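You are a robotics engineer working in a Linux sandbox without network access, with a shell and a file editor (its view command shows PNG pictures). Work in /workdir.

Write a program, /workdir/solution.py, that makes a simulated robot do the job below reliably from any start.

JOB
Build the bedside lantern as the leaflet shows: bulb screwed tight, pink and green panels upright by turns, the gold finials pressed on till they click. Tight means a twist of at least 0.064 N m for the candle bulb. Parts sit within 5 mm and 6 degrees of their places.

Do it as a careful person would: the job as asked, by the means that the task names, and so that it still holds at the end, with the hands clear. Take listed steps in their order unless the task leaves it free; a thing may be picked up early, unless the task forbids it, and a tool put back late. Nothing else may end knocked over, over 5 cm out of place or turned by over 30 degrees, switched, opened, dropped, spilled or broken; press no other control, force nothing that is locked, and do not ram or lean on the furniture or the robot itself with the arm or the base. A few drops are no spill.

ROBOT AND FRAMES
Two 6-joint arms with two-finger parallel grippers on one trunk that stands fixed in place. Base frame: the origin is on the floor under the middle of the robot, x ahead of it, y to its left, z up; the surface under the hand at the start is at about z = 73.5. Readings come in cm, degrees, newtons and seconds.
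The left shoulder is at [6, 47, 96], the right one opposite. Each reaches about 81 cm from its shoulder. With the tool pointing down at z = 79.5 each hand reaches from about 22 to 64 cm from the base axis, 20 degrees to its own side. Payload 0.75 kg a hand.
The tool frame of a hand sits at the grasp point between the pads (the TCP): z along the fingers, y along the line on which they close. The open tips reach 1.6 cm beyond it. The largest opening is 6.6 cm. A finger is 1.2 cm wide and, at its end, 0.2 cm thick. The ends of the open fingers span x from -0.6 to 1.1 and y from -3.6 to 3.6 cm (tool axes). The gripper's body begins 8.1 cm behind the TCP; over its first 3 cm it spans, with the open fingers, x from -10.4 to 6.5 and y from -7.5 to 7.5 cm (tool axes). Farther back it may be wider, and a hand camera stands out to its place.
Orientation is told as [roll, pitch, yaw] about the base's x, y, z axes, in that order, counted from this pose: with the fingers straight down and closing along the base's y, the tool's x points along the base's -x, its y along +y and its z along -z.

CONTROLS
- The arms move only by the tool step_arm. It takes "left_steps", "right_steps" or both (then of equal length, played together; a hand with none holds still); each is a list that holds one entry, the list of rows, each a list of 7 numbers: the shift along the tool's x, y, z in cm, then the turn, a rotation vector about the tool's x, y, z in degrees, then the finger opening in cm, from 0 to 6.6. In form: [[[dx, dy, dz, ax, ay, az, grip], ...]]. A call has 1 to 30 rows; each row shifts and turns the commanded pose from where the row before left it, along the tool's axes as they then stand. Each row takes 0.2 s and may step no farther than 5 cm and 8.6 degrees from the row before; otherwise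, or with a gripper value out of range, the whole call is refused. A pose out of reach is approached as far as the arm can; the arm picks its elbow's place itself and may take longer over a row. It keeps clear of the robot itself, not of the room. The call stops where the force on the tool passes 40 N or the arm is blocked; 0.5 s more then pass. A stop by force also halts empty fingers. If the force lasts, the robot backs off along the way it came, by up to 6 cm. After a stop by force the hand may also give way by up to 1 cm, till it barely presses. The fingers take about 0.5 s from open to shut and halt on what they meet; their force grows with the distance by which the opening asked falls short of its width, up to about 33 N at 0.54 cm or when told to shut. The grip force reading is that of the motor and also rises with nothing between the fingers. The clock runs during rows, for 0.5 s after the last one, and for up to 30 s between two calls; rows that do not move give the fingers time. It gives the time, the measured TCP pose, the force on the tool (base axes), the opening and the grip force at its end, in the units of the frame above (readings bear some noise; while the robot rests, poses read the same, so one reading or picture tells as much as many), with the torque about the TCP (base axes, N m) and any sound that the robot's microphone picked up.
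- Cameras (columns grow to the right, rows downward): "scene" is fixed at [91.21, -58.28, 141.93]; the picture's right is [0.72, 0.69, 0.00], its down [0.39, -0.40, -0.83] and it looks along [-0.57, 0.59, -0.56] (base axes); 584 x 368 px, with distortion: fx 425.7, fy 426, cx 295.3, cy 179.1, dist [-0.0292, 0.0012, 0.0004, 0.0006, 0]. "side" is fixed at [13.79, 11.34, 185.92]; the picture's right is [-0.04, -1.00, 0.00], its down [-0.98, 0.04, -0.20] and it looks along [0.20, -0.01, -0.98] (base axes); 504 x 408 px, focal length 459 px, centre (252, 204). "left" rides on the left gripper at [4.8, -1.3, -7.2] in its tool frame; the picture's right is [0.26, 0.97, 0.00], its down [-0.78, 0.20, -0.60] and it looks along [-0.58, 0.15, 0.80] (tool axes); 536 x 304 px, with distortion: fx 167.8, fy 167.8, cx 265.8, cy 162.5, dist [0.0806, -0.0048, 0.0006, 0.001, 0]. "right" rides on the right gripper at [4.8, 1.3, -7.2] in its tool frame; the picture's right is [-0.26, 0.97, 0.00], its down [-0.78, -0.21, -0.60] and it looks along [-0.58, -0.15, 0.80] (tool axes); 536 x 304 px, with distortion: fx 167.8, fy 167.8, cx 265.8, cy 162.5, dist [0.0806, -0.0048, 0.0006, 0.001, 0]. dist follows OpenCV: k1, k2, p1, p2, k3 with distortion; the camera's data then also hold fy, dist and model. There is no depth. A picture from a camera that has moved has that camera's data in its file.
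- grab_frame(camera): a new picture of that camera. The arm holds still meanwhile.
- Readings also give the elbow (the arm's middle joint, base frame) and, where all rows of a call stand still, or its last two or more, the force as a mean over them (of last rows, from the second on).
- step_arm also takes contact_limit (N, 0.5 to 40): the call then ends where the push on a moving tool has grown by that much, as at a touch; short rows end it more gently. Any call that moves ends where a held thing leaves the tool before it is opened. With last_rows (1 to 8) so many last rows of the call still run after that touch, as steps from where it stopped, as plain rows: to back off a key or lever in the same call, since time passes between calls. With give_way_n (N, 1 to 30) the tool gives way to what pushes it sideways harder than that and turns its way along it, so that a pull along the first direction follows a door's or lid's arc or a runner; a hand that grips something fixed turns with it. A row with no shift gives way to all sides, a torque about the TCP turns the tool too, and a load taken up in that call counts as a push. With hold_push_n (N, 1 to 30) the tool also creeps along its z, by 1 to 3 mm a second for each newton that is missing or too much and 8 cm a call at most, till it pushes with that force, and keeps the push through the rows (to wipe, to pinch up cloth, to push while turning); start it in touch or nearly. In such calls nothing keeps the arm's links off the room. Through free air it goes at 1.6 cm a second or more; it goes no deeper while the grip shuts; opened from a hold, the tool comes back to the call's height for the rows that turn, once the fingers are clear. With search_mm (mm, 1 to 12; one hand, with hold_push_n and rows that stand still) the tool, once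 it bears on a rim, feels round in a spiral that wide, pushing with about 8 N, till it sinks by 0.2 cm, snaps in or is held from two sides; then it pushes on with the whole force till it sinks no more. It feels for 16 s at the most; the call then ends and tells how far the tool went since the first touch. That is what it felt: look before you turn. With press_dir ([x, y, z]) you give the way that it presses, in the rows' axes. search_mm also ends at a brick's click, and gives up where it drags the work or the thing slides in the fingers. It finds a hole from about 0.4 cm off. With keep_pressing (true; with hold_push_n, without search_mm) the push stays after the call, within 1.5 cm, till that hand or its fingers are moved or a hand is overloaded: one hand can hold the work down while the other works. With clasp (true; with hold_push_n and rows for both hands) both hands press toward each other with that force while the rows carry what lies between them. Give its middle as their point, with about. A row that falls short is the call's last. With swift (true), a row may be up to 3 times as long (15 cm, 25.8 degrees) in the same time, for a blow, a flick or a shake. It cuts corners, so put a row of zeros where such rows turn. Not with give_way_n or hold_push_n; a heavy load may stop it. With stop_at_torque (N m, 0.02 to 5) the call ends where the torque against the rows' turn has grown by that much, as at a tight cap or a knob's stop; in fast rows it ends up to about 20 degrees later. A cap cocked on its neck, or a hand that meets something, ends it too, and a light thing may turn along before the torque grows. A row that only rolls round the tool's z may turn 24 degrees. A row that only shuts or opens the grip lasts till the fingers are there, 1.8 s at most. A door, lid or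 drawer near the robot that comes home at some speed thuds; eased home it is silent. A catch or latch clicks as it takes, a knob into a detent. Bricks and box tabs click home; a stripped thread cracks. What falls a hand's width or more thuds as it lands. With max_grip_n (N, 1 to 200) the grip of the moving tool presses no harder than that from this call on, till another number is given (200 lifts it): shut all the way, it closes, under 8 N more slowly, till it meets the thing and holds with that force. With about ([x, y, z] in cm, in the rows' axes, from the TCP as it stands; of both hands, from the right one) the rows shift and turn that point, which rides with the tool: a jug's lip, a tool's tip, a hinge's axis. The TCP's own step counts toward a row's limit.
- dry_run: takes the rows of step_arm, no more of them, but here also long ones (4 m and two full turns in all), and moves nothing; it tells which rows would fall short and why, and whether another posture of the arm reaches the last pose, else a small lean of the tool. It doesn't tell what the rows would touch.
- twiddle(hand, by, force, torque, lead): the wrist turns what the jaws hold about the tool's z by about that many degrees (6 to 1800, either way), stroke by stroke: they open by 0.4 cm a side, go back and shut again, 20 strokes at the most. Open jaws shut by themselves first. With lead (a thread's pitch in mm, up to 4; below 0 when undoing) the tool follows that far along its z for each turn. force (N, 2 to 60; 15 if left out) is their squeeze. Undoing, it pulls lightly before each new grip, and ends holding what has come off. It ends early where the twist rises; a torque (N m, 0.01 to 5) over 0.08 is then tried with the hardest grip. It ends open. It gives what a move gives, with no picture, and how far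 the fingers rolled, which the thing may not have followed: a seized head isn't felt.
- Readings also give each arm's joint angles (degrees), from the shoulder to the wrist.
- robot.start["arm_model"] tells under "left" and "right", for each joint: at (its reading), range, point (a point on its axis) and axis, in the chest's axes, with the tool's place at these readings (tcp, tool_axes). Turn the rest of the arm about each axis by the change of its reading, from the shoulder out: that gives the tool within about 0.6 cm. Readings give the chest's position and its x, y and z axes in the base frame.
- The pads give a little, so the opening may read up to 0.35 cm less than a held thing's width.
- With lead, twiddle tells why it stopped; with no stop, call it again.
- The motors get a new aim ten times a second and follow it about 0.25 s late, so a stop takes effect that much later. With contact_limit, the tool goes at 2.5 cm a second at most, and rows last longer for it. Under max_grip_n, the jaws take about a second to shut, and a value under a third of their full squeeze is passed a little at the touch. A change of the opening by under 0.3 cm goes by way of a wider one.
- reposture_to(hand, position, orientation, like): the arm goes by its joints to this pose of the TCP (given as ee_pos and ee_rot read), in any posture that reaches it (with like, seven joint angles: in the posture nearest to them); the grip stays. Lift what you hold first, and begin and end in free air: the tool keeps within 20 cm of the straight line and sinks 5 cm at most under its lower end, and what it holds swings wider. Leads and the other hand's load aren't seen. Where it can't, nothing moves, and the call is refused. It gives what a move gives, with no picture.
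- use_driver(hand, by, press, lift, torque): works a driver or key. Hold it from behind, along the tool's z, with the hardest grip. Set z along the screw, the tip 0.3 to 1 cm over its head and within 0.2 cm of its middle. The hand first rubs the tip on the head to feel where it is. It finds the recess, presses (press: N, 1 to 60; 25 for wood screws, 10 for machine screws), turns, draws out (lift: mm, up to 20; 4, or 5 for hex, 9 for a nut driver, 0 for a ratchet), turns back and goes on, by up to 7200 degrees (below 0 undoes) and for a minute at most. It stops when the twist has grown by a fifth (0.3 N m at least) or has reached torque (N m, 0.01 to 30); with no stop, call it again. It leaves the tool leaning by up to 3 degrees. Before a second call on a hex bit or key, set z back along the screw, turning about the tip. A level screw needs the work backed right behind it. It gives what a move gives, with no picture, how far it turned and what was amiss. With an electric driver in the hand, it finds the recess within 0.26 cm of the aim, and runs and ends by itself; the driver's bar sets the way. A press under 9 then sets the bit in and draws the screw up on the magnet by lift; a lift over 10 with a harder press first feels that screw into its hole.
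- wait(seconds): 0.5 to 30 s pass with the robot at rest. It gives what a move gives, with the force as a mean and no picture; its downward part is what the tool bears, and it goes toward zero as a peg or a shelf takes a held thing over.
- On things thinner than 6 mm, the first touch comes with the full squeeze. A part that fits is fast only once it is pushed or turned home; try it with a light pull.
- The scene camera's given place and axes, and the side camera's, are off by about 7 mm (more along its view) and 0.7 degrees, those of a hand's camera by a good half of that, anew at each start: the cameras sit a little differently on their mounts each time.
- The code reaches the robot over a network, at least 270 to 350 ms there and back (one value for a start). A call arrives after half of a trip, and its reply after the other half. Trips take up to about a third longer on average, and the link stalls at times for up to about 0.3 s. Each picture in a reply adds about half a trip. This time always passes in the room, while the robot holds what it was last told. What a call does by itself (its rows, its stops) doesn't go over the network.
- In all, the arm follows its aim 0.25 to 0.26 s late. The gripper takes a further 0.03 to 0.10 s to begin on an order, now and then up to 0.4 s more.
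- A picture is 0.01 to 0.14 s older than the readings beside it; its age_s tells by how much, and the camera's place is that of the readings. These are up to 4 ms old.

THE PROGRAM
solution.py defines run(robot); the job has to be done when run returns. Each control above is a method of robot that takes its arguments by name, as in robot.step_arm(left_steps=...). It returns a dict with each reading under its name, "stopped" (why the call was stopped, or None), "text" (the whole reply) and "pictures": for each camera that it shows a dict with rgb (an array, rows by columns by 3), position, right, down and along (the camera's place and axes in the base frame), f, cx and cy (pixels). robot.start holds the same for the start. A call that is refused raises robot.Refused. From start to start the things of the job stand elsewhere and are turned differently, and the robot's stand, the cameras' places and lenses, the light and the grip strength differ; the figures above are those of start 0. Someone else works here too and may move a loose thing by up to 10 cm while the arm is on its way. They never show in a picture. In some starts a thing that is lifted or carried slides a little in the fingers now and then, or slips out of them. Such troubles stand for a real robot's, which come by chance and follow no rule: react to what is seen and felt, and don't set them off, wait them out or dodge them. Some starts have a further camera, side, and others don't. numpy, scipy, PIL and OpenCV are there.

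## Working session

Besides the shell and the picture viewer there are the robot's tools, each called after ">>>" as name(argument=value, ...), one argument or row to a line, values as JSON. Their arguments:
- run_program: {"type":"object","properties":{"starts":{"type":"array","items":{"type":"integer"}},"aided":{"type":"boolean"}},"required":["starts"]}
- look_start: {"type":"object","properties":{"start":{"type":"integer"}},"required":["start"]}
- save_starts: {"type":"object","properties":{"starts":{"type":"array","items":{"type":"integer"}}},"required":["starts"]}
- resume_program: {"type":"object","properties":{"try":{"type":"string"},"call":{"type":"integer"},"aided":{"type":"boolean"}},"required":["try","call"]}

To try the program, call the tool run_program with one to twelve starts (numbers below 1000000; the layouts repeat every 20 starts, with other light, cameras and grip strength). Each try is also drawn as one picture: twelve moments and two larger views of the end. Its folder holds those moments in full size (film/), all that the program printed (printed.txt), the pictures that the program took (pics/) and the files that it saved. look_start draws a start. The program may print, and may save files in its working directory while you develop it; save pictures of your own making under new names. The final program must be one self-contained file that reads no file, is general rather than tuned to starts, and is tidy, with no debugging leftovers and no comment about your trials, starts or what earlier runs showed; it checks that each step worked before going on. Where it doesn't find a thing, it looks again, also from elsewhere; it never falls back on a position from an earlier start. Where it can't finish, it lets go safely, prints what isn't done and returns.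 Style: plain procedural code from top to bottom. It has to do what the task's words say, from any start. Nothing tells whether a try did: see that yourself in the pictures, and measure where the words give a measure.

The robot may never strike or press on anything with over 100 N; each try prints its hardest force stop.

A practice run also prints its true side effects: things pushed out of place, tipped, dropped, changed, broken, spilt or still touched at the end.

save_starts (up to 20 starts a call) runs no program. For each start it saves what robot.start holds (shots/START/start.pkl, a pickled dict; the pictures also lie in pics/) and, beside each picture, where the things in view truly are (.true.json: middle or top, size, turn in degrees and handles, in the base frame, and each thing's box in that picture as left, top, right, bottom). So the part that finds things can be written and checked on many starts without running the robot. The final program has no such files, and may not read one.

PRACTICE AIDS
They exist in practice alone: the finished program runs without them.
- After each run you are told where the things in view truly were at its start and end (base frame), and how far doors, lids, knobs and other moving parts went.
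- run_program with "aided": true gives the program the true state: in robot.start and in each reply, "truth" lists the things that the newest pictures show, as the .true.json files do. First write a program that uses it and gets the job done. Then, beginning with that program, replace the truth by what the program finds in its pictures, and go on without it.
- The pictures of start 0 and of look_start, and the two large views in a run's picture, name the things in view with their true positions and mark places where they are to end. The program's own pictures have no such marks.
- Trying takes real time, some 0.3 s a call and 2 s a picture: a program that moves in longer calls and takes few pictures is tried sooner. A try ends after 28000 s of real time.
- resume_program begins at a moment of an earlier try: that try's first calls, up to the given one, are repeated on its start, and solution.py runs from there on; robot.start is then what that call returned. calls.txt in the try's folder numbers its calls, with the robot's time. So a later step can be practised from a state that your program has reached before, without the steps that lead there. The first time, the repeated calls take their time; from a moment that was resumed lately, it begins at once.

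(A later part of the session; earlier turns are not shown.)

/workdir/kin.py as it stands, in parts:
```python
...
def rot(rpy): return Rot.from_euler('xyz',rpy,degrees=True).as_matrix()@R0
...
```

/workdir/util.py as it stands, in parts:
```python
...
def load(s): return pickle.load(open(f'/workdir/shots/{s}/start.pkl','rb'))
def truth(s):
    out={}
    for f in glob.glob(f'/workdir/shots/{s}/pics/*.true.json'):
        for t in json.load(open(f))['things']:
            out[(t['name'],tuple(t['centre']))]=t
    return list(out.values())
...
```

View /workdir/v/a.png

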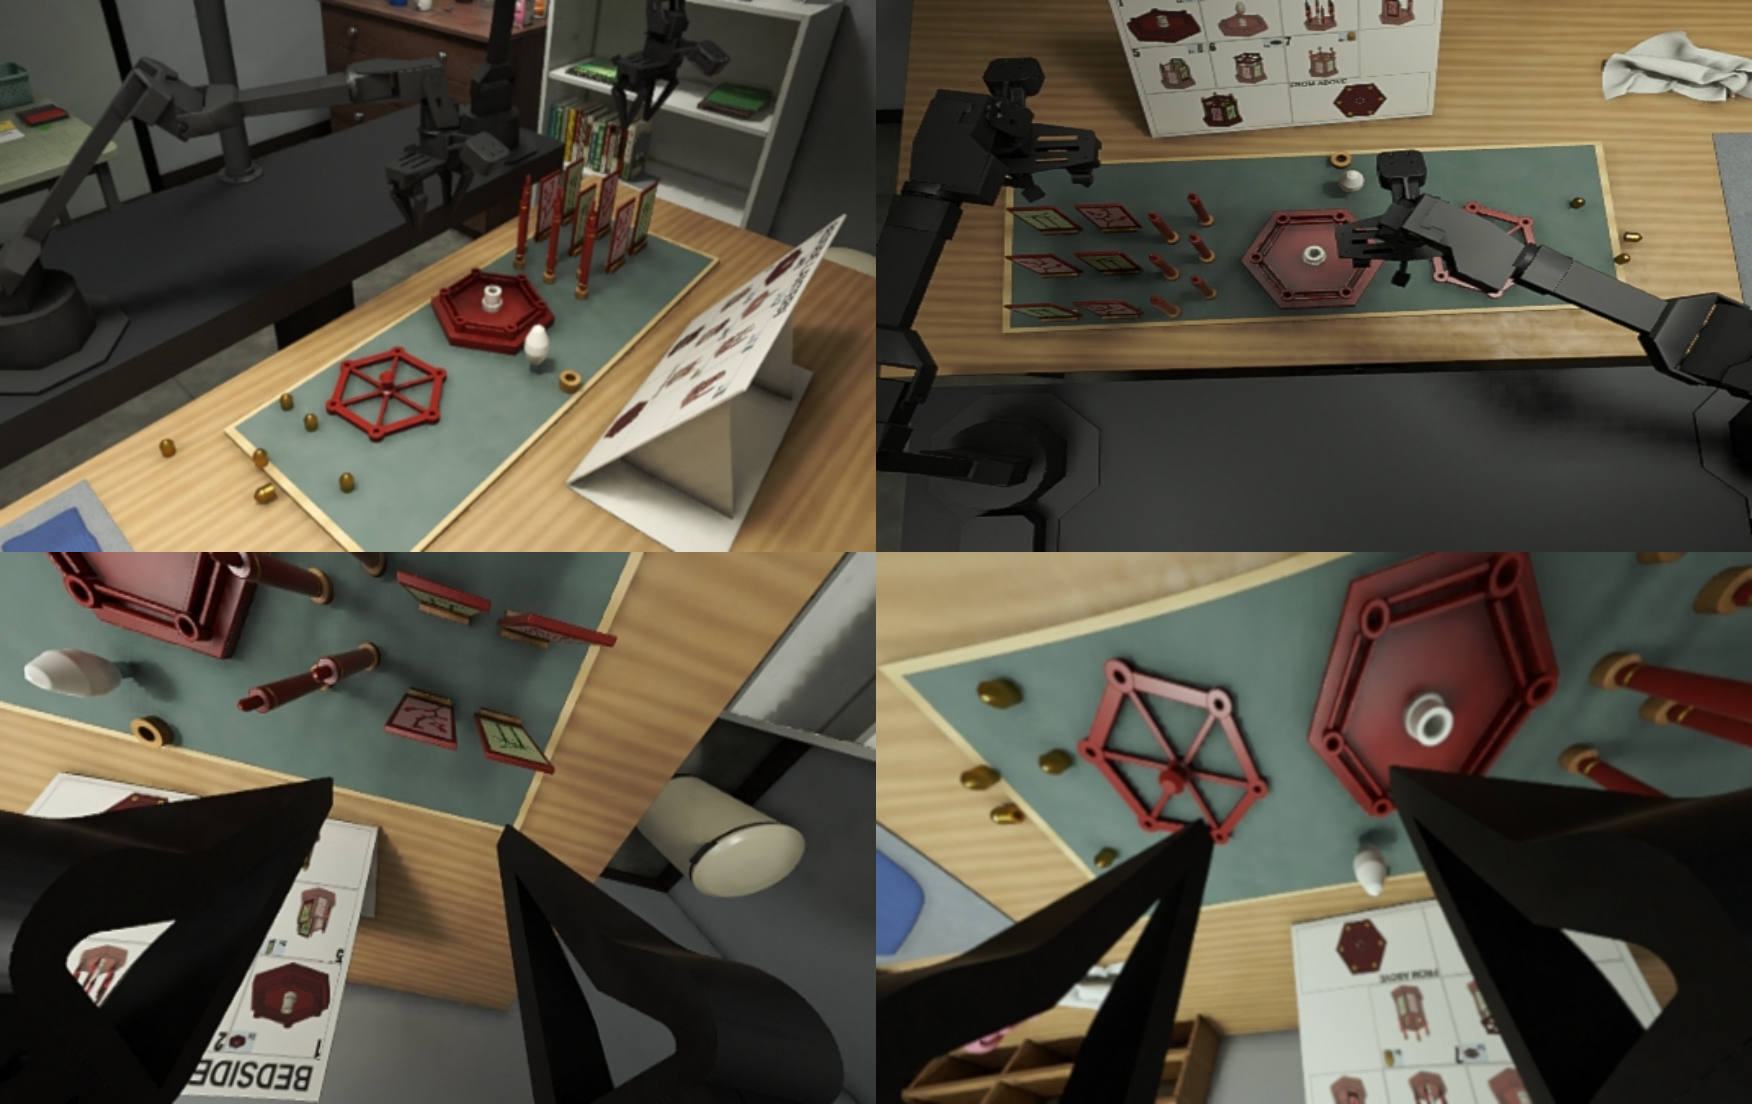

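View /workdir/v/b.png

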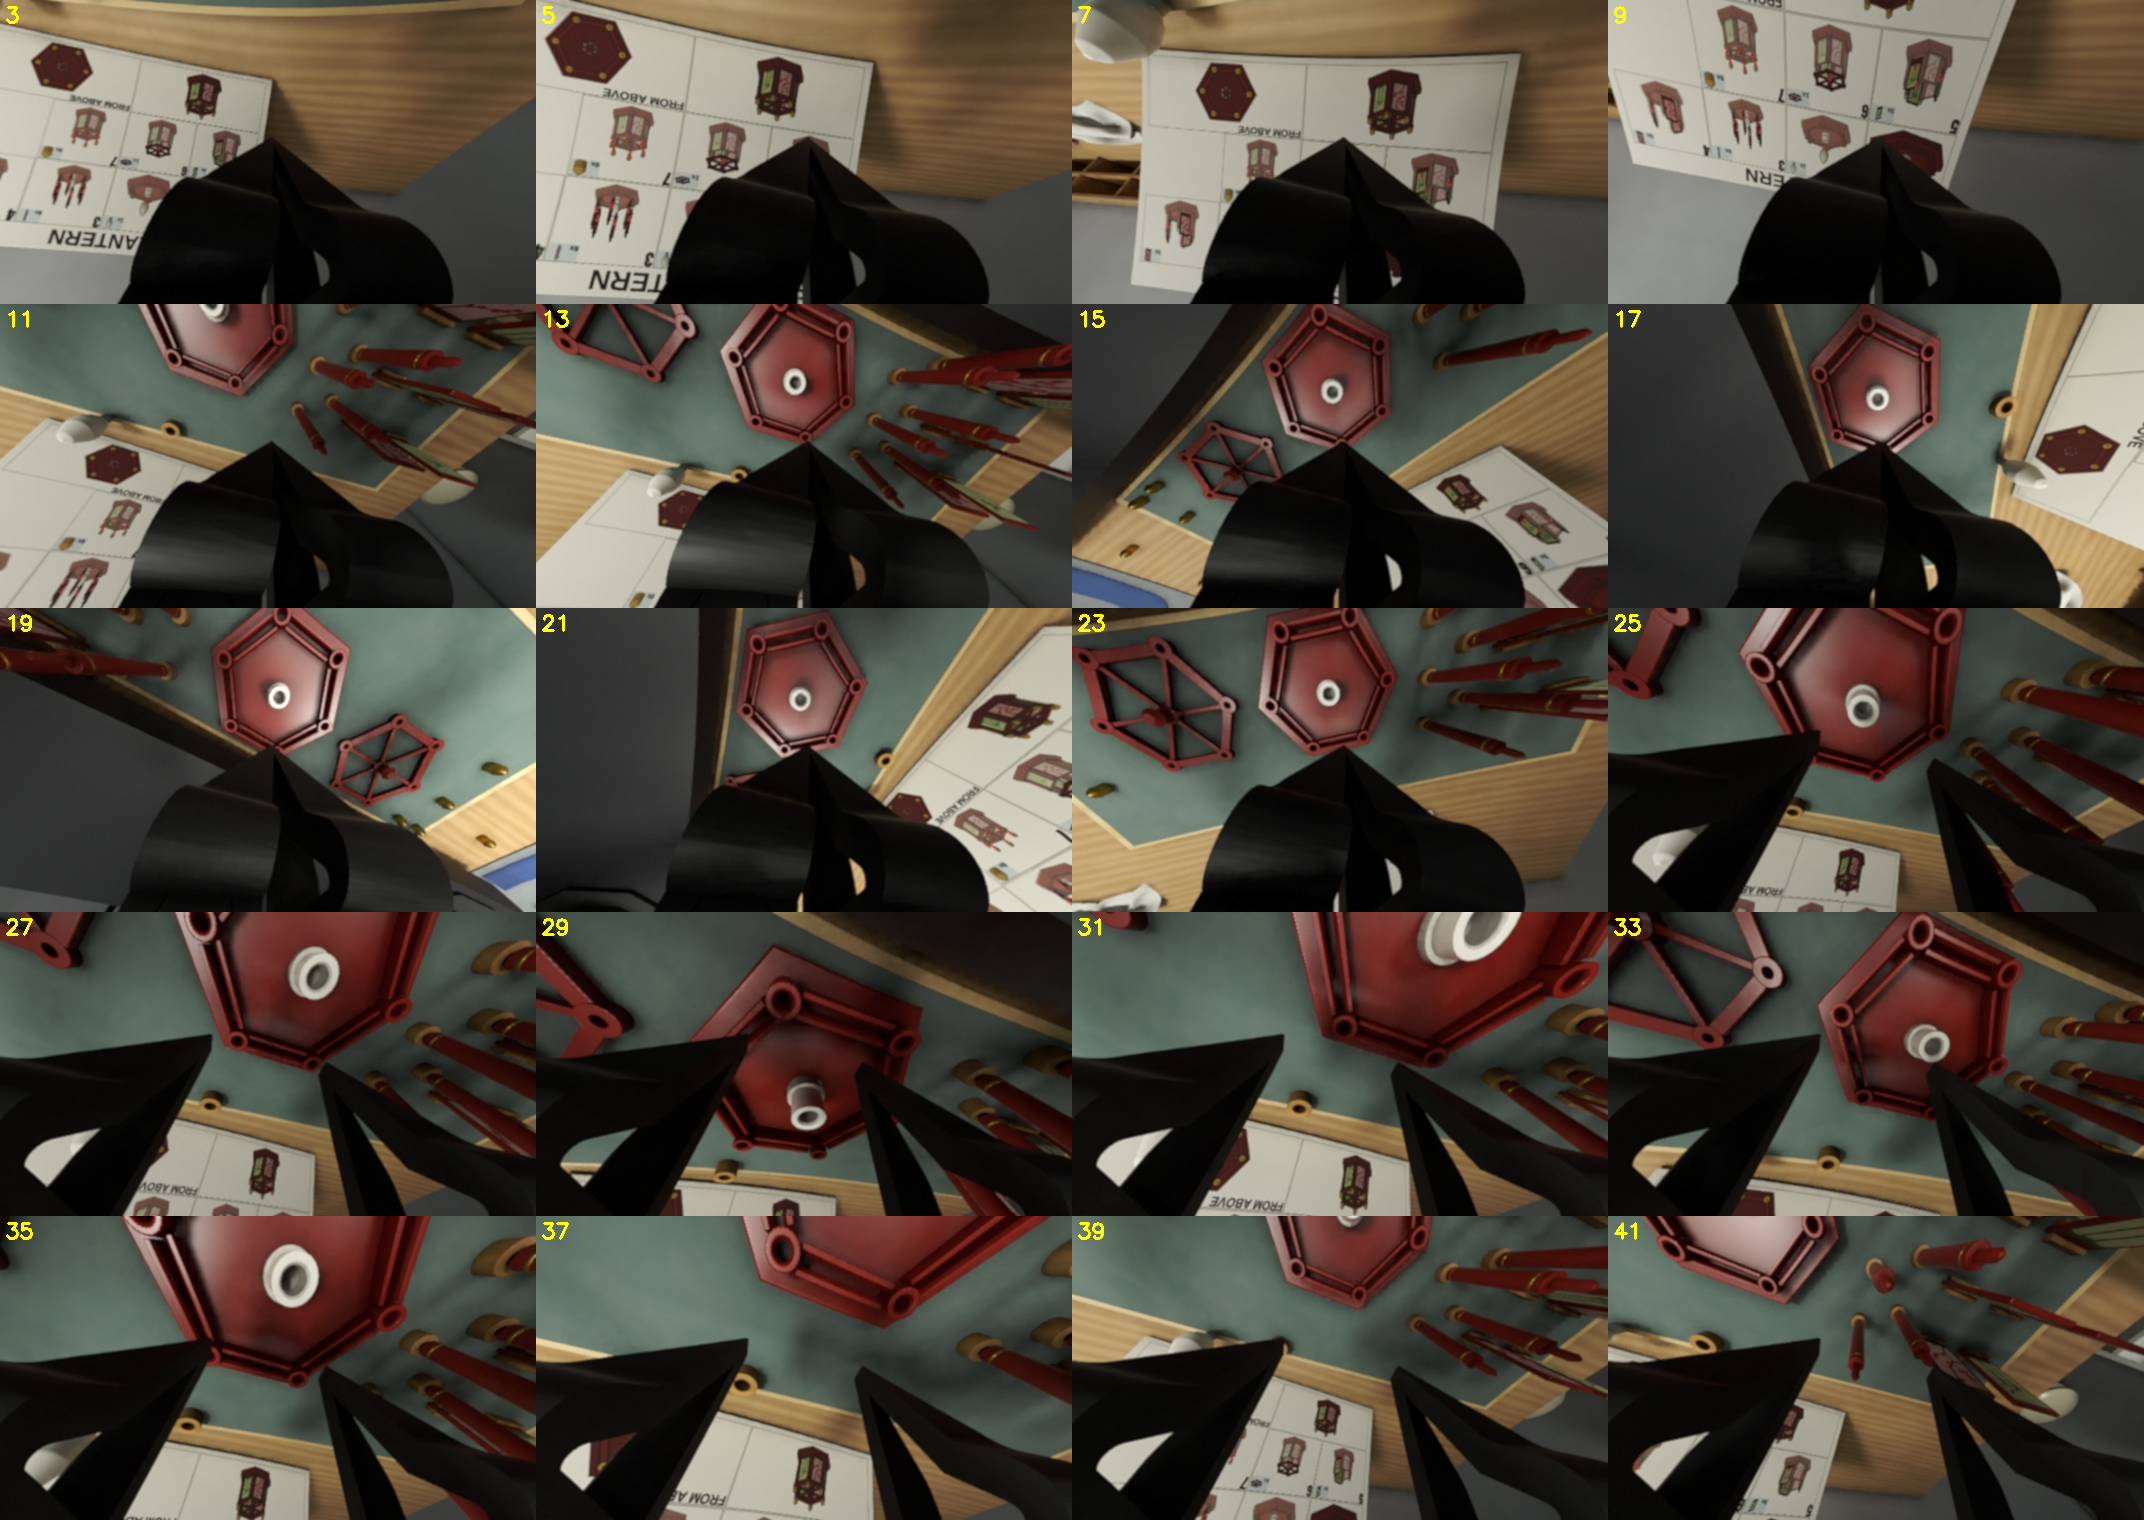

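View /workdir/v/c.png

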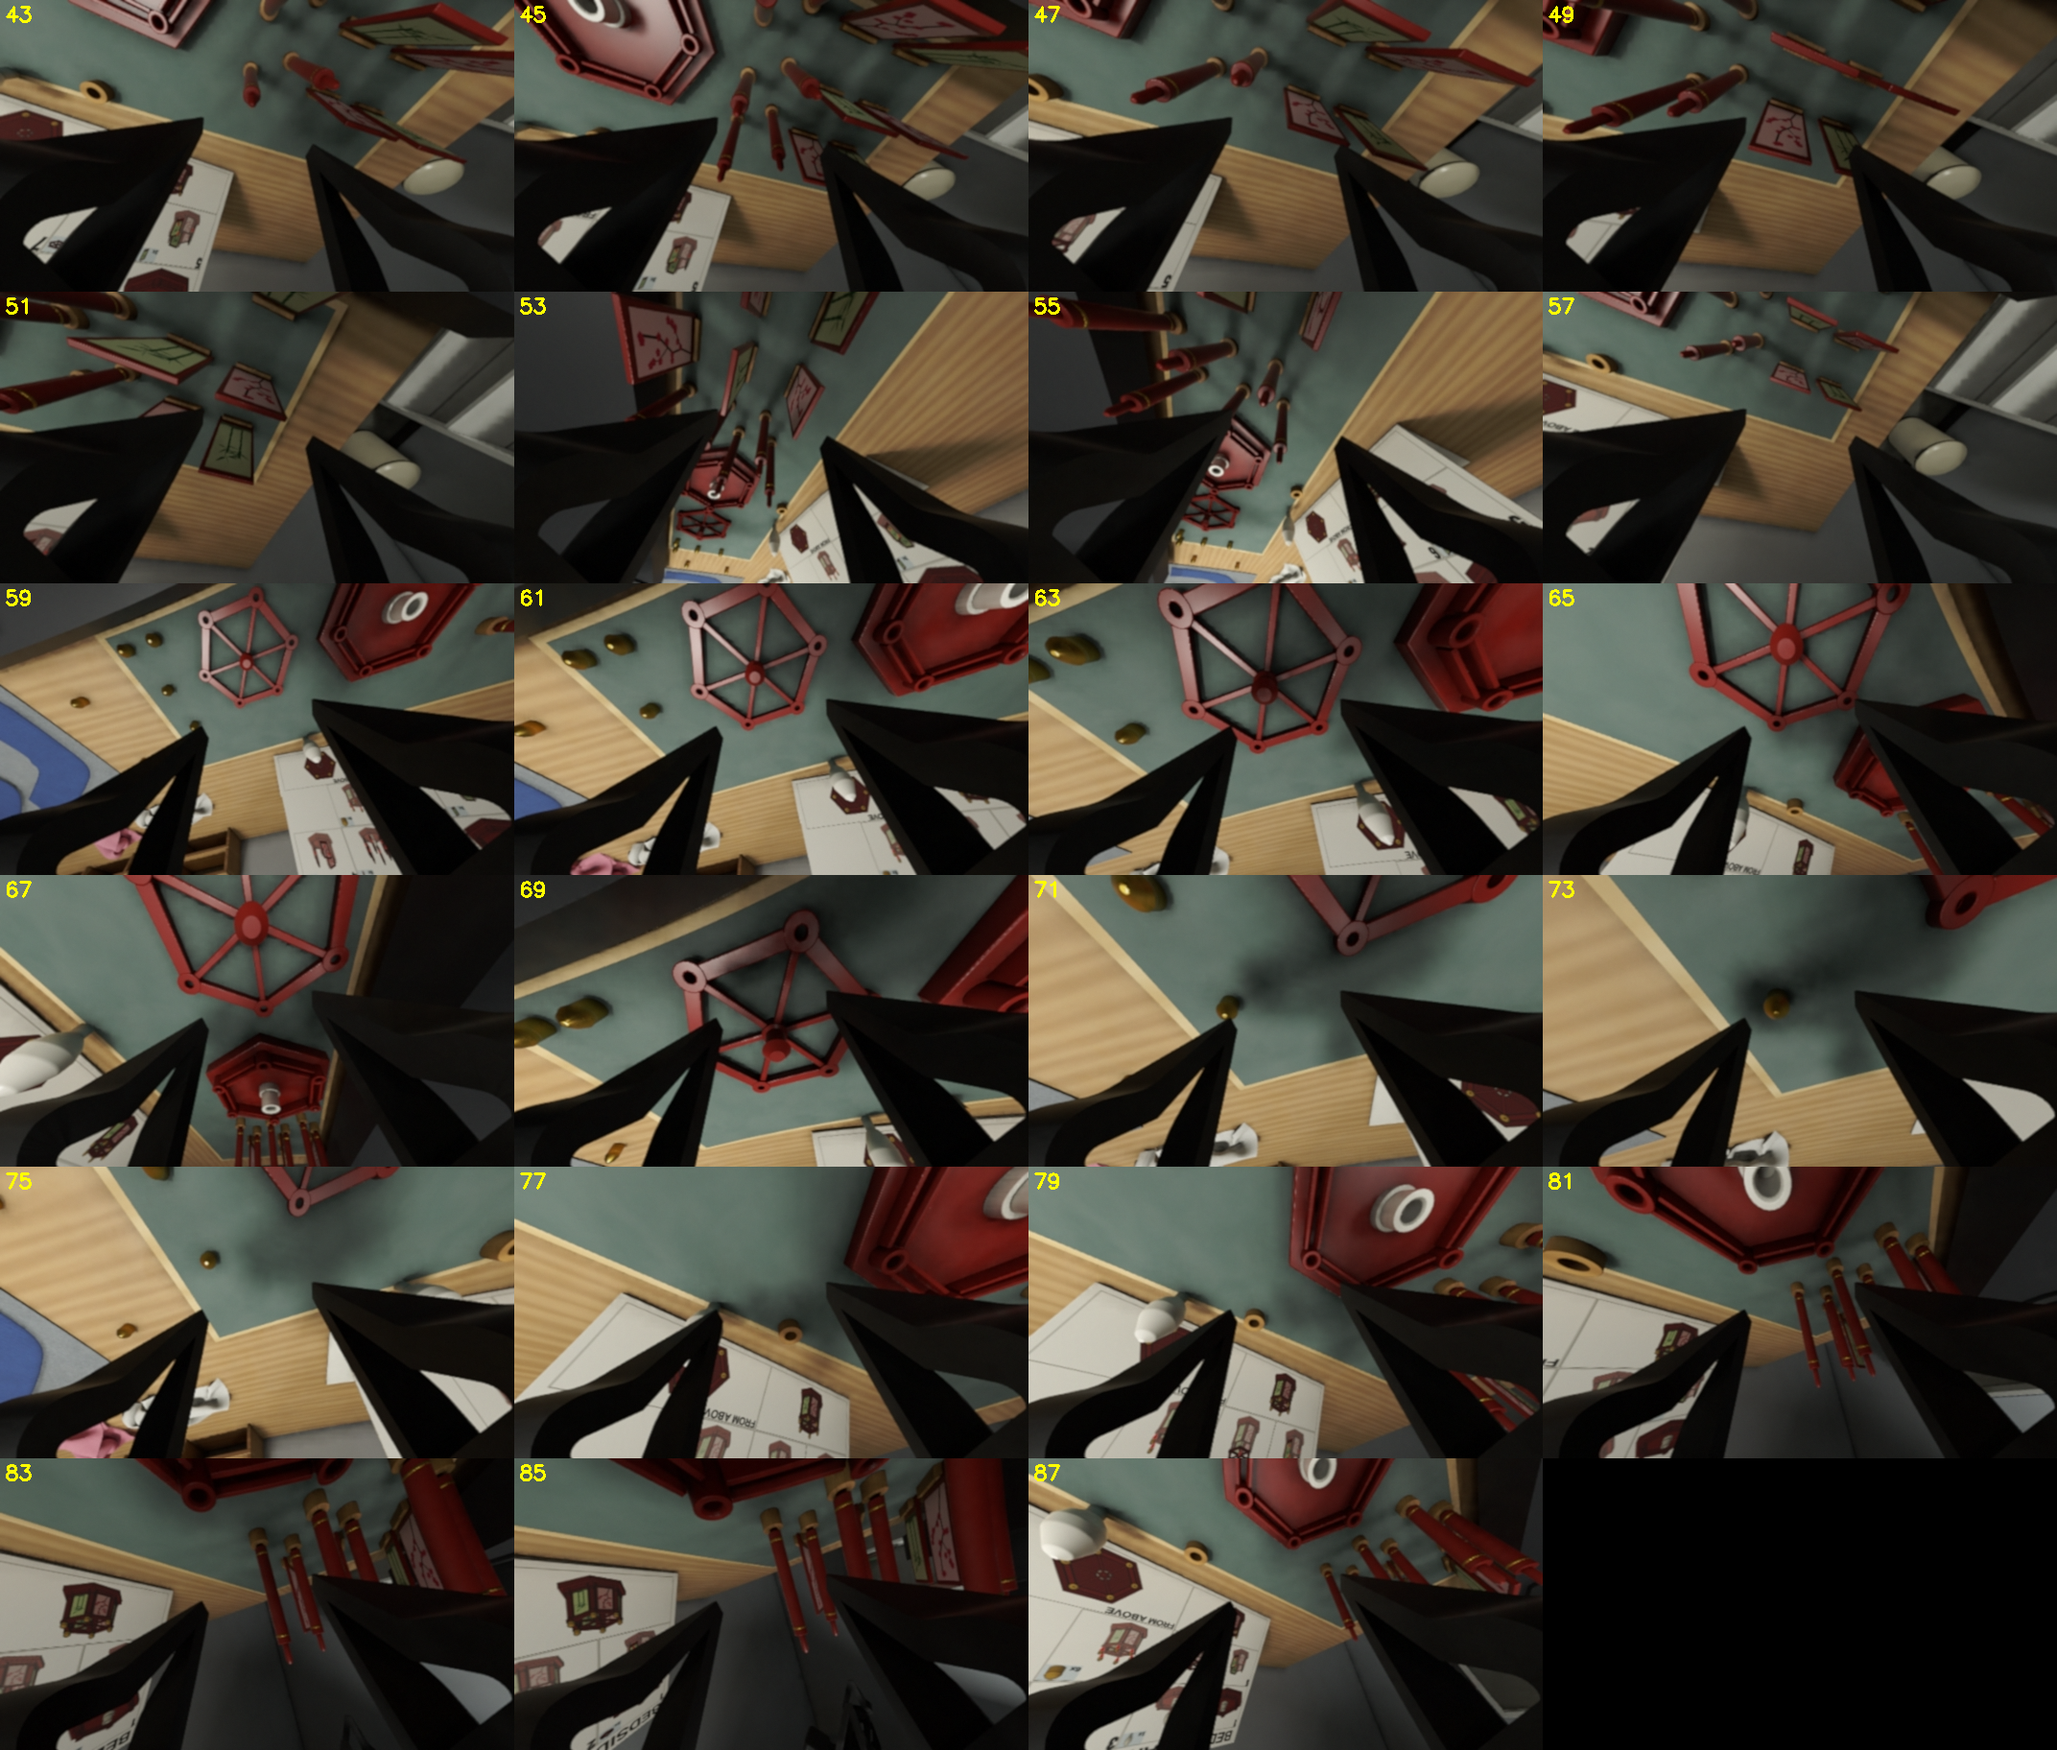

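```bash
cd /workdir && cat > t.py <<'E'
from util import *; from kin import *
np.set_printoptions(precision=3,suppress=True,linewidth=170)
for s in range(0,20):
    d=load(s); T=truth(s); b=[t for t in T if 'base' in t['name']][0]
    p=np.array(d['left_ee_pos']);R=rot(d['left_ee_rot']); c=d['pictures']['left']
    print(s,b['centre'],b.get('size'),list(d['pictures']),R.T@(c['position']-p),R.T@c['along'],d['chest position'],d['left_ee_pos'],d['right_ee_pos'], d['pictures']['scene']['position'].round(0))
print(truth(3)[:16:3])
print(load(3).keys())
E
python t.py | cut -c1-1500
```

```text
0 [39.0, 9.4, 77.1] [20.8, 18.0, 5.4] ['scene', 'right', 'left', 'side'] [ 4.944 -1.255 -7.228] [-0.575  0.152  0.804] [-0.0, 0.0, 96.0] [44.99, 37.65, 103.18] [35.19, -0.93, 95.96] [ 91. -58. 142.]
1 [38.7, 5.2, 77.1] [20.8, 18.0, 5.4] ['scene', 'right', 'left', 'side'] [ 4.941 -1.337 -7.194] [-0.577  0.153  0.802] [0.0, -0.01, 96.01] [43.39, 41.29, 106.07] [28.42, -5.01, 104.91] [-18. -60. 204.]
2 [37.5, 5.0, 77.1] [20.8, 18.0, 5.4] ['scene', 'right', 'left', 'side'] [ 4.899 -1.267 -7.242] [-0.578  0.151  0.802] [0.01, 0.0, 96.0] [33.01, 25.63, 108.25] [35.2, -1.31, 95.95] [-29. -72. 179.]
3 [37.5, 0.0, 77.1] [20.8, 18.0, 5.4] ['scene', 'right', 'left', 'side'] [ 4.739 -1.247 -7.253] [-0.576  0.153  0.803] [0.0, -0.0, 96.0] [39.01, 27.53, 98.67] [28.09, -6.53, 107.05] [ 60. -86. 144.]
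4 [37.5, 0.0, 77.1] [20.8, 18.0, 5.4] ['scene', 'right', 'left', 'side'] [ 4.949 -1.308 -7.221] [-0.578  0.154  0.801] [0.0, -0.0, 95.98] [36.67, 27.27, 102.93] [28.02, -6.69, 105.18] [ 11.  83. 128.]
5 [37.5, 0.0, 77.1] [20.8, 18.0, 5.4] ['scene', 'right', 'left', 'side'] [ 4.926 -1.348 -7.25 ] [-0.576  0.153  0.803] [-0.01, -0.02, 96.0] [36.71, 28.19, 103.01] [34.37, -7.62, 101.27] [-30.  43. 140.]
6 [39.2, 0.8, 77.1] [20.8, 18.0, 5.4] ['scene', 'right', 'left', 'side'] [ 4.841 -1.209 -7.215] [-0.577  0.152  0.803] [0.0, -0.01, 96.0] [36.19, 20.84, 105.14] [27.83, -7.57, 106.34] [ 87.  46. 156.]
7 [37.9, -0.7, 77.1] [20.8, 18.0, 5.4] ['scene', 'right', 'left', 'side'] [ 4.891 -1.316 -7.198] [-0.578  0.154  0.801] [-0.0, 0.0, 96.0] [31.61, 15.76, 106.55] [33.35, -11.39, 98.7] [ 32.  83. 140.]
8 [48.9, -4.9, 77.1] [20.8, 18.0, 5.4] ['scene', 'right', 'left', 'side'] [ 4.741 -1.223 -7.222] [-0.577  0.151  0.803] [0.01, 0.01, 95.99] [35.72, 21.6, 101.32] [32.6, -13.45, 98.77] [ 42. -76. 161.]
9 [32.9, -3.8, 77.1] [20.8, 18.0, 5.4] ['scene', 'right', 'left', 'side'] [ 4.834 -1.201 -7.224] [-0.578  0.153  0.802] [-0.0, 0.01, 95.99] [36.91, 19.49, 99.84] [27.99, -7.0, 104.65] [-27.  53. 140.]
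10 [37.5, 10.0, 77.1] [20.8, 18.0, 5.4] ['scene', 'right', 'left', 'side'] [ 4.719 -1.272 -7.24 ] [-0.578  0.152  0.802] [0.02, 0.0, 96.0] [33.18, 41.04, 104.54] [40.32, -58.25, 94.69] [ -4. -54. 176.]
11 [32.5, 0.0, 77.1] [20.8, 18.0, 5.4] ['scene', 'right', 'left', 'side'] [ 4.879 -1.208 -7.251] [-0.577  0.153  0.802] [-0.0, -0.01, 96.01] [39.14, 30.9, 106.25] [34.82, -4.92, 95.96] [ 75. -49. 162.]
12 [38.0, 5.3, 77.1] [20.8, 18.0, 5.4] ['scene', 'right', 'left', 'side'] [ 4.746 -1.298 -7.232] [-0.578  0.152  0.802] [-0.01, -0.01, 96.01] [39.1, 34.73, 103.45] [35.26, -0.18, 95.95] [-27. -57. 197.]
13 [28.8, 3.0, 77.1] [20.8, 18.0, 5.4] ['scene', 'right', 'left', 'side'] [ 4.834 -1.195 -7.24 ] [-0.576  0.151  0.803] [-0.01, 0.01, 95.99] [38.92, 26.67, 107.47] [35.14, -2.43, 95.92] [ 75.  64. 149.]
14 [42.9, 5.7, 77.1] [20.8, 18.0, 5.4] ['scene', 'right', 'left', 'side'] [ 4.853 -1.385 -7.232] [-0.578  0.152  0.802] [0.01, -0.01, 95.99] [33.94, 24.39, 108.57] [28.66, -3.01, 103.56] [ 14.  76. 151.]
15 [37.5, 0.0, 77.1] [20.8, 18.0, 5.4] ['scene', 'right', 'left', 'side'] [ 4.713 -1.305 -7.213] [-0.578  0.152  0.802] [-0.02, 0.01, 96.01] [30.39, 18.13, 107.01] [27.79, -7.64, 104.63] [ 71.  68. 141.]
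16 [38.0, 11.4, 77.1] [20.8, 18.0, 5.4] ['scene', 'right', 'left', 'side'] [ 4.654 -1.149 -7.002] [-0.577  0.151  0.803] [0.0, 0.01, 96.01] [33.22, 36.21, 101.26] [35.14, 1.79, 95.98] [ 88.  61. 153.]
17 [38.9, 7.0, 77.1] [20.8, 18.0, 5.4] ['scene', 'right', 'left', 'side'] [ 4.851 -1.187 -7.195] [-0.577  0.154  0.802] [0.0, -0.0, 95.99] [38.58, 39.54, 108.82] [35.05, -3.15, 95.94] [  4.  80. 140.]
18 [39.6, -0.1, 77.1] [20.8, 18.0, 5.4] ['scene', 'right', 'left', 'side'] [ 4.878 -1.363 -7.197] [-0.577  0.152  0.802] [-0.02, 0.02, 96.01] [39.19, 23.18, 102.81] [27.52, -8.56, 105.2] [ 26.  82. 143.]
19 [32.8, 3.0, 77.1] [20.8, 18.0, 5.4] ['scene', 'right', 'left', 'side'] [ 4.844 -1.136 -7.229] [-0.576  0.154  0.802] [-0.01, 0.01, 95.99] [35.6, 26.88, 105.17] [34.43, -7.43, 102.17] [  8. -51. 167.]
[{'name': 'lantern base', 'centre': [37.5, 0.0, 77.1], 'size': [20.8, 18.0, 5.4], 'yaw': -90.0, 'tilt': 0, 'foot_top_z': [74.4, 79.8], 'box': [-60, -23, 145, 91]}, {'name': 'lantern post', 'centre': [42.5, 20.0, 82.4], 'size': [1.5, 1.5, 16.1], 'yaw': -90.0, 'tilt': 0, 'foot_top_z': [74.4, 90.5], 'box': [173, 86, 215, 116]}, {'name': 'plum blossom panel', 'centre': [29.0, 27.2, 81.2], 'size': [6.0, 0.5, 13.6], 'yaw': -90.0, 'tilt': 0, 'foot_top_z': [74.4, 88.0], 'box': [284, -1, 301, 6]}, {'name': 'lantern post', 'centre': [31.9, 15.0, 82.4], 'size': [1.5, 1.5, 16.1], 'yaw': -90.0, 'tilt': 0, 'foot_top_z': [74.4, 90.5]}, {'name': 'bamboo panel', 'centre': [29.0, 35.7, 81.2], 'size': [6.0, 0.5, 13.6], 'yaw': -90.0, 'tilt': 0, 'foot_top_z': [74.4, 88.0], 'box': [312, -9, 435, 27]}, {'name': 'gold finial', 'centre': [35.0, -35.5, 75.6], 'size': [1.9, 1.9, 2.4], 'yaw': -90.0, 'tilt': 0, 'foot_top_z': [74.4, 76.8]}]
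dict_keys(['stopped', 'text', 'time', 'left_ee_pos', 'left_ee_rot', 'left_contact_force', 'left_moment', 'left_opening', 'left_grasp_force', 'left_joint angles', 'left_elbow', 'right_ee_pos', 'right_ee_rot', 'right_contact_force', 'right_moment', 'right_opening', 'right_grasp_force', 'right_joint angles', 'right_elbow', 'chest position', 'chest axes', 'pictures', 'arm_model'])
```

View /workdir/start0/pics/000_scene.png

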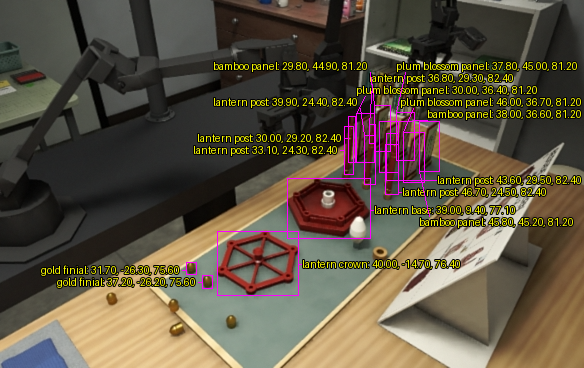

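```bash
mkdir -p /workdir/src && cd /workdir/src && cat > p1.py <<'E'
"""Builds the bedside lantern: bulb, posts, pink panels, green panels, crown, finials.

Lengths are in cm and poses are 4 x 4 matrices in the robot's base frame.  One Kalman filter
holds the poses of all things and the errors of the arms and cameras; every picture corrects it
by matching the outlines of solid models to the colour edges that it shows.
"""
import itertools

import cv2
import numpy as np
from scipy.spatial import ConvexHull
from scipy.spatial.transform import Rotation

# ---------------------------------------------------------------- poses

X, Y, Z = np.eye(3)
DEG = np.pi / 180


def shift(x=0.0, y=0.0, z=0.0):
    pose = np.eye(4)
    pose[:3, 3] = x, y, z
    return pose


def turn(vector):
    """Pose that turns by a rotation vector given in radians."""
    pose = np.eye(4)
    pose[:3, :3] = cv2.Rodrigues(np.asarray(vector, float))[0]
    return pose


def spin(degrees):
    return turn(Z * degrees * DEG)


def pitch(degrees):
    return turn(Y * degrees * DEG)


def inverse(pose):
    return np.linalg.inv(pose)


def apply(pose, points):
    return np.asarray(points, float) @ pose[:3, :3].T + pose[:3, 3]


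def rotation_of(pose):
    return Rotation.from_matrix(pose[:3, :3]).as_rotvec()


def heading(vector):
    return np.arctan2(vector[1], vector[0]) / DEG


def length(vectors):
    return np.linalg.norm(vectors, axis=-1)


def unit(vectors):
    return vectors / (length(vectors)[..., None] + 1e-12)


# ---------------------------------------------------------------- arms

SIDES = ("left", "right")
SIGN = {"left": -1, "right": 1}
SHOULDER = {"left": np.array([6.0, 47, 96]), "right": np.array([6.0, -47, 96])}
LINKS = np.array([[0, 0, 0], [5.955, 0, 30], [0, 0, 30], [0, 0, 0], [0, 0, 0], [0, 0, 20]])
LINK_MASS = np.array([0, 0.8, 0.7, 0, 0, 0.9])
DOWN = np.diag([-1.0, 1, -1, 1])


def chain(side, angles):
    """Tool pose at these joint angles, each joint's twist, and the weight that turns each joint."""
    pose, axes, points = shift(*SHOULDER[side]), [], []
    for angle, axis, link in zip(angles, [Z * SIGN[side], Y, Y, Z * SIGN[side], Y, Z * SIGN[side]], LINKS):
        axes.append(pose[:3, :3] @ axis)
        points.append(pose[:3, 3])
        pose = pose @ turn(axis * angle) @ shift(*link)
    axes, points = np.array(axes), np.array(points)
    middles = (points + np.vstack([points[1:], pose[:3, 3]])) / 2
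    levers = np.array([LINK_MASS[k:] @ (middles[k:] - points[k]) for k in range(6)])
    load = (np.cross(levers, -Z) * axes).sum(1) / 100
    return pose, np.hstack([np.cross(points, axes), axes]).T, load


def joints_for(side, pose):
    """Joint angles that put the tool at this pose, elbow up."""
    upper, fore, bend = length(LINKS[1]), LINKS[2, 2], np.arctan2(LINKS[1, 0], LINKS[1, 2])
    wrist = apply(pose, -LINKS[5]) - SHOULDER[side]
    reach = length(wrist)
    rise = np.arccos(np.clip((upper ** 2 + reach ** 2 - fore ** 2) / (2 * upper * reach), -1, 1))
    elbow = np.arccos(np.clip((reach ** 2 - upper ** 2 - fore ** 2) / (2 * upper * fore), -1, 1)) + bend
    waist, lift = heading(wrist) * DEG, np.arccos(wrist[2] / reach) - rise - bend
    rest = (turn(Z * waist) @ turn(Y * (lift + elbow))).T @ pose
    roll, twist = np.arctan2(rest[1, 2], rest[0, 2]), np.arctan2(rest[2, 1], -rest[2, 0])
    sign = SIGN[side]
    return np.array([sign * waist, lift, elbow, sign * roll, np.arccos(np.clip(rest[2, 2], -1, 1)), sign * twist])


def read_pose(reply, side):
    pose = shift(*reply[side + "_ee_pos"])
    pose[:3, :3] = Rotation.from_euler("xyz", reply[side + "_ee_rot"], degrees=True).as_matrix()
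    return pose @ DOWN


E
cat > p2.py <<'E'
# ---------------------------------------------------------------- shapes

COLOURS = {"red": (115, 25, 22), "teal": (78, 100, 90), "wood": (175, 135, 80), "cream": (195, 170, 110),
           "gold": (115, 85, 20), "white": (195, 192, 180), "pink": (150, 110, 108), "green": (120, 125, 75),
           "steel": (80, 88, 82), "black": (12, 12, 11), "other": (110, 105, 95)}
COLOUR_INDEX = {name: k for k, name in enumerate(COLOURS)}
CHROMA = np.array([[1, -1, 0], [0, 1, -1], [0.12, 0.12, 0.12]], np.float32)
PALETTE = np.array(list(COLOURS.values()), np.float32) @ CHROMA.T

MAT_TOP = 74.4
MAT_HALF = np.array([15.5, 43.0])
RING = 8.0
CORNERS = [spin(60 * k) @ shift(RING) for k in range(6)]
SLOTS = [spin(60 * k + 30) @ shift(RING * np.cos(30 * DEG)) @ spin(90) for k in range(6)]


def solid(colour, points, traced=True):
    """A convex piece: its faces, and samples of its edges with the normals of the two faces at each."""
    hull = ConvexHull(points)
    samples = [np.zeros((0, 12))]
    for face, (corners, neighbours) in enumerate(zip(hull.simplices, hull.neighbors)):
        for k, other in enumerate(neighbours):
            normals = hull.equations[[face, other], :3]
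            if traced and face < other and normals[0] @ normals[1] < 0.99999:
                start, end = points[np.delete(corners, k)]
                count = int(length(end - start) / 0.6) + 1
                step = (end - start) / count
                along = start + (np.arange(count)[:, None] + 0.5) * step
                samples.append(np.hstack([along, np.tile([*step, *normals.ravel()], (count, 1))]))
    return {"colour": COLOUR_INDEX[colour], "faces": np.unique(hull.equations.round(6), axis=0),
            "edges": np.vstack(samples), "points": points}


def lathe(colour, profile, at=np.eye(4), sides=20, traced=True):
    angles = np.arange(sides) * 2 * np.pi / sides
    points = [[radius * np.cos(a), radius * np.sin(a), z] for radius, z in profile for a in angles]
    return solid(colour, apply(at, points), traced)


def block(colour, half_x, half_y, low, high, at=np.eye(4), traced=True):
    corners = list(itertools.product((-half_x, half_x), (-half_y, half_y), (low, high)))
    return solid(colour, apply(at, corners), traced)


def finger(sign):
    """A finger, with its pad in the plane y = 0."""
    tip = np.array([[0.682, 0.06, 1.835], [-0.262, 0.002, 1.667], [1.441, 1.781, -2], [-1.591, 0.373, -2],
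                    [1.441, 0.05, -2], [-1.591, 0.05, -2]])
    root = np.array(list(itertools.product((-2.2, 1.9), (0.05, 2.7), (-2.0, -6.0))))
    return [solid("black", tip * [1, sign, 1]), solid("black", root * [1, sign, 1], False)]


def panel(colour):
    return [block("red", 3.0, 0.25, 0, 13.6), block(colour, 2.5, 0.26, 1.2, 13.0)]


def shape(solids):
    points = np.vstack([piece["points"] for piece in solids])
    return {"solids": solids, "edges": np.vstack([piece["edges"] for piece in solids]),
            "piece": np.concatenate([np.full(len(piece["edges"]), k) for k, piece in enumerate(solids)]),
            "low": points.min(0), "high": points.max(0)}


SHAPES = {kind: shape(solids) for kind, solids in {
    "mat": [block("cream", *MAT_HALF, -0.3, -0.01, traced=False), block("teal", *(MAT_HALF - 1), -0.01, 0),
            block("wood", *(MAT_HALF + [3, 15]), -2, -0.3, traced=False)],
    "base": [lathe("red", [(10.4, 0), (10.4, 2)], sides=6),
             lathe("white", [(1.3, 2), (1.3, 5.4)]), lathe("white", [(1.5, 2), (1.5, 2.6)]),
             *[lathe("red", [(0.94, 2), (0.94, 4)], corner) for corner in CORNERS],
             *[block("red", 3.1, 0.55, 2, 3.2, slot) for slot in SLOTS]],
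    "crown": [*[lathe("red", [(1.1, 0), (1.1, 0.6)], corner) for corner in CORNERS],
              *[block("red", 3.6, 0.6, 0, 0.6, slot) for slot in SLOTS],
              *[block("red", 7.5, 0.22, 0, 0.6, spin(60 * k)) for k in range(3)],
              lathe("red", [(0.6, 0), (0.6, 3)]), lathe("red", [(1, 3), (1, 3.6), (0.6, 4)])],
    "post": [lathe("red", [(0.42, 0), (0.42, 2)]), lathe("red", [(0.7, 2), (0.7, 14)]),
             lathe("red", [(0.3, 14), (0.3, 15.7), (0.12, 16.1)])],
    "cup": [lathe("wood", [(1.0, 0), (1.0, 1.8)])],
    "pink": panel("pink"),
    "green": panel("green"),
    "stand": [block("wood", 2.5, 0.6, 0, 1.0)],
    "finial": [lathe("gold", [(0.95, 0), (0.95, 1.3), (0.8, 1.8), (0.45, 2.2), (0.1, 2.4)])],
    "bulb": [lathe("steel", [(0.7, 0), (0.7, 2.2)]),
             lathe("white", [(0.8, 2.2), (1.5, 4), (1.75, 5.5), (1.5, 7), (0.9, 8.3), (0.3, 9)])],
    "finger-": finger(-1),
    "finger+": finger(1),
}.items()}


E
cat > p3.py <<'E'
# ---------------------------------------------------------------- what is known

STATE_SIZE = 6 * 64
known = {}      # the filter: "mean" and "cov" of the corrections to all poses
things = {}     # name -> kind, parent, pose in the parent, and place in the filter
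arms = {}       # side -> joint readings, commanded pose, opening and what the hand holds


def declare(name, spread, kind=None, parent=None, pose=np.eye(4)):
    """Enters a thing into the filter, or enters it anew; spread is 3 x cm and 3 x degrees."""
    slot = things[name]["slot"] if name in things else slice(6 * len(things), 6 * len(things) + 6)
    things[name] = {"kind": kind, "parent": parent, "pose": pose, "slot": slot}
    known["mean"][slot] = known["cov"][slot] = known["cov"][:, slot] = 0
    loosen(name, spread)


def loosen(name, spread):
    slot = things[name]["slot"]
    known["cov"][slot, slot] += np.diag(np.array(spread) * [1, 1, 1, DEG, DEG, DEG]) ** 2


def joint_errors(side, load):
    offset, flex, play = (known["mean"][things[f"{side} {what}"]["slot"]] for what in ("offset", "flex", "play"))
    return (offset + flex * load + play) * [DEG, DEG, DEG, 1, 1, 1]


def locate(name):
    """True pose of a thing or hand, and how its twist follows from the filter's state."""
    if name is None:
        return np.eye(4), np.zeros((6, STATE_SIZE))
    if name in SIDES:
        angles = arms[name]["angles"]
        load = chain(name, angles)[2]
        pose, twists, _ = chain(name, angles + joint_errors(name, load))
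        jacobian = np.zeros((6, STATE_SIZE))
        for what, gain in (("offset", 1), ("flex", load), ("play", 1)):
            jacobian[:, things[f"{name} {what}"]["slot"]] = twists * gain * [DEG, DEG, DEG, 1, 1, 1]
        return pose, jacobian
    thing = things[name]
    pose, jacobian = locate(thing["parent"])
    change = known["mean"][thing["slot"]]
    pose = pose @ thing["pose"] @ shift(*change[:3])
    axes = pose[:3, :3]
    jacobian[:, thing["slot"]] = np.block([[axes, np.cross(pose[:3, 3], axes.T).T], [np.zeros((3, 3)), axes]])
    return pose @ turn(change[3:]), jacobian


def pose_of(name):
    return locate(name)[0]


def bodies():
    return [name for name, thing in things.items() if thing["kind"]]


# ---------------------------------------------------------------- pictures

def camera_pose(picture):
    pose = shift(*picture["position"])
    pose[:3, :3] = np.transpose([picture["right"], picture["down"], picture["along"]])
    return pose


def project(picture, eye, points):
    """Pixels of these points, and which of them lie in the picture."""
    local = apply(inverse(eye), points)
    depth = np.maximum(local[..., 2], 1e-3)
    x, y = np.clip(local[..., 0] / depth, -2.2, 2.2), np.clip(local[..., 1] / depth, -2.2, 2.2)
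    k1, k2, p1, p2, _ = picture["dist"] if picture.get("dist") is not None else np.zeros(5)
    r2 = x * x + y * y
    gain = 1 + k1 * r2 + k2 * r2 * r2
    u = picture["f"] * (x * gain + 2 * p1 * x * y + p2 * (r2 + 2 * x * x)) + picture["cx"]
    v = picture.get("fy", picture["f"]) * (y * gain + p1 * (r2 + 2 * y * y) + 2 * p2 * x * y) + picture["cy"]
    height, width = picture["rgb"].shape[:2]
    inside = (local[..., 2] > 1) & (u > 2) & (u < width - 3) & (v > 2) & (v < height - 3)
    return np.stack([u, v], -1).astype(np.float32), inside


def sample(image, pixels):
    return cv2.remap(image, pixels[..., 0], pixels[..., 1], cv2.INTER_CUBIC, borderMode=cv2.BORDER_REPLICATE)


def cast(origin, targets, poses):
    """For rays from origin through targets: where each first meets a body (1 at the target), and its colour."""
    nearest = np.full(len(targets), np.inf)
    colour = np.full(len(targets), COLOUR_INDEX["other"])
    for name, pose in poses.items():
        model = SHAPES[things[name]["kind"]]
        start = apply(inverse(pose), origin)
        rays = (targets - origin) @ pose[:3, :3] + 1e-12
        ends = (model["low"] - start) / rays, (model["high"] - start) / rays
        close = np.flatnonzero(np.minimum(*ends).max(1) <= np.maximum(*ends).min(1))
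        for piece in model["solids"] if len(close) else ():
            slope = rays[close] @ piece["faces"][:, :3].T + 1e-12
            reach = -(piece["faces"] @ [*start, 1]) / slope
            enter, leave = np.where(slope < 0, reach, -np.inf).max(1), np.where(slope > 0, reach, np.inf).min(1)
            hit = (enter < leave) & (enter > 0) & (enter < nearest[close])
            nearest[close[hit]], colour[close[hit]] = enter[hit], piece["colour"]
    return nearest, colour


def outlines(picture, eye, names):
    """Samples of the outlines that the named bodies should show, with the colour step across each."""
    poses = {name: pose_of(name) for name in bodies()}
    origin, columns = eye[:3, 3], []
    for k, name in enumerate(names):
        model, pose = SHAPES[things[name]["kind"]], poses[name]
        point, step, first, second = np.split(model["edges"], 4, axis=1)
        ray = point - apply(inverse(pose), origin)
        rim = (ray * first).sum(1) * (ray * second).sum(1) < 0
        rim[rim] = project(picture, eye, apply(pose, point[rim]))[1]
        across = np.cross(step[rim], unit(ray[rim]))
        normal = unit(across * np.sign((across * (first + second)[rim]).sum(1))[:, None])
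        colour = np.array([piece["colour"] for piece in model["solids"]])[model["piece"][rim]]
        columns.append((np.full(rim.sum(), k), point[rim], normal, length(across), colour,
                        apply(pose, point[rim]), normal @ pose[:3, :3].T))
    owner, point, normal, span, colour, world, outward = (np.concatenate(column) for column in zip(*columns))
    pixel = 0.01 / (length(project(picture, eye, world + 0.01 * outward)[0] - project(picture, eye, world)[0]) + 1e-6)
    probes = world + np.array([-0.8, 0.8, -2.4, 2.4])[:, None, None] * outward * pixel[:, None]
    depth, seen = (result.reshape(4, -1) for result in cast(origin, probes.reshape(-1, 3), poses))
    behind = (depth - 1) * length(world - origin)
    step = PALETTE[seen[0]] - PALETTE[seen[1]]
    keep = (seen[0] == colour) & (behind[0] > -1.5) & (behind[1] > -0.6) & (length(step) > 30)
    weight = np.minimum(span / pixel, 4) / 4 * np.where((seen[0] == seen[2]) & (seen[1] == seen[3]), 1, 0.25)
    edges = {"owner": owner, "point": point, "normal": normal, "pixel": pixel, "weight": weight,
             "step": step / (length(step)[:, None] ** 2 + 1e-6), "inner": seen[0], "outer": seen[1]}
    return {key: value[keep] for key, value in edges.items()}


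def place_edges(edges, names, camera):
    """The samples as they now lie, and how a change of the state would shift each across its outline."""
    eye, eye_jacobian = locate(camera)
    poses, jacobians = (np.array(column) for column in zip(*map(locate, names)))
    poses = poses[edges["owner"]]
    world = np.einsum("nij,nj->ni", poses[:, :3, :3], edges["point"]) + poses[:, :3, 3]
    outward = np.einsum("nij,nj->ni", poses[:, :3, :3], edges["normal"])
    levers = np.hstack([outward, np.cross(world, outward)]) / edges["pixel"][:, None]
    rows = np.zeros((len(world), STATE_SIZE))
    for k, jacobian in enumerate(jacobians):
        rows[edges["owner"] == k] = levers[edges["owner"] == k] @ (jacobian - eye_jacobian)
    return eye, world, outward * edges["pixel"][:, None], rows


def seek_edges(picture, eye, world, outward, step, radius):
    """How many pixels outward of each sample its colour step lies, and whether there is one."""
    offsets = np.linspace(-1, 1, 33) * radius[:, None]
    half = np.maximum(0.8, radius / 12)[:, None]
    inner, outer = (sample(picture["chroma"], project(picture, eye, world[:, None] + at[..., None] * outward[:, None])[0])
                    for at in (offsets - half, offsets + half))
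    response = np.einsum("nsc,nc->ns", inner - outer, step)
    peaks = np.zeros_like(response)
    peaks[:, 1:-1] = response[:, 1:-1] * (response[:, 1:-1] >= np.maximum(response[:, :-2], response[:, 2:]))
    best = np.argmax(np.minimum(peaks, 0.3 + 0.2 * peaks) * np.exp(-0.7 * np.linspace(-1, 1, 33) ** 2), 1)
    index = np.arange(len(world))
    return offsets[index, best], peaks[index, best] > 0.1


def correct(picture, camera, names):
    """Corrects the filter by a picture.  Tells for each body how much outline was due, and the share found."""
    prior, cov = known["mean"].copy(), known["cov"]
    radius = None
    for rounds in (5, 3):
        edges = outlines(picture, pose_of(camera), names)
        if len(edges["owner"]) == 0:
            return {}
        for _ in range(rounds):
            eye, world, outward, rows = place_edges(edges, names, camera)
            used = np.flatnonzero(abs(rows).sum(0) * np.diag(cov) > 0)
            rows, gain = rows[:, used], cov[:, used]
            if radius is None:
                radius = np.clip(2.5 * np.sqrt(((rows @ gain[used]) * rows).sum(1)), 2.5, 36)
            offset, found = seek_edges(picture, eye, world, outward, edges["step"], radius)
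            target = offset + rows @ (known["mean"] - prior)[used]
            miss = offset
            for softness in (0.6, 0.35, 0.25):
                weight = found * edges["weight"] / ((softness * radius) ** 2 + miss ** 2) / 2
                information = rows.T @ (rows * weight[:, None])
                mix = np.linalg.inv(np.eye(len(used)) + information @ gain[used])
                change = gain @ (mix @ (rows.T @ (weight * target)))
                miss = target - rows @ change[used]
            known["mean"] = prior + change
            radius = np.maximum(radius * 0.6, 2.5)
            if radius.max() == 2.5 and abs(miss - offset).max() < 0.3:
                break
        radius = np.full(4000, 2.5)[:0] if False else None if False else 2.5
        radius = None if False else radius
    return edges, miss, found, cov - gain @ mix @ information @ gain.T
E
echo
```

```text
(no output)
```

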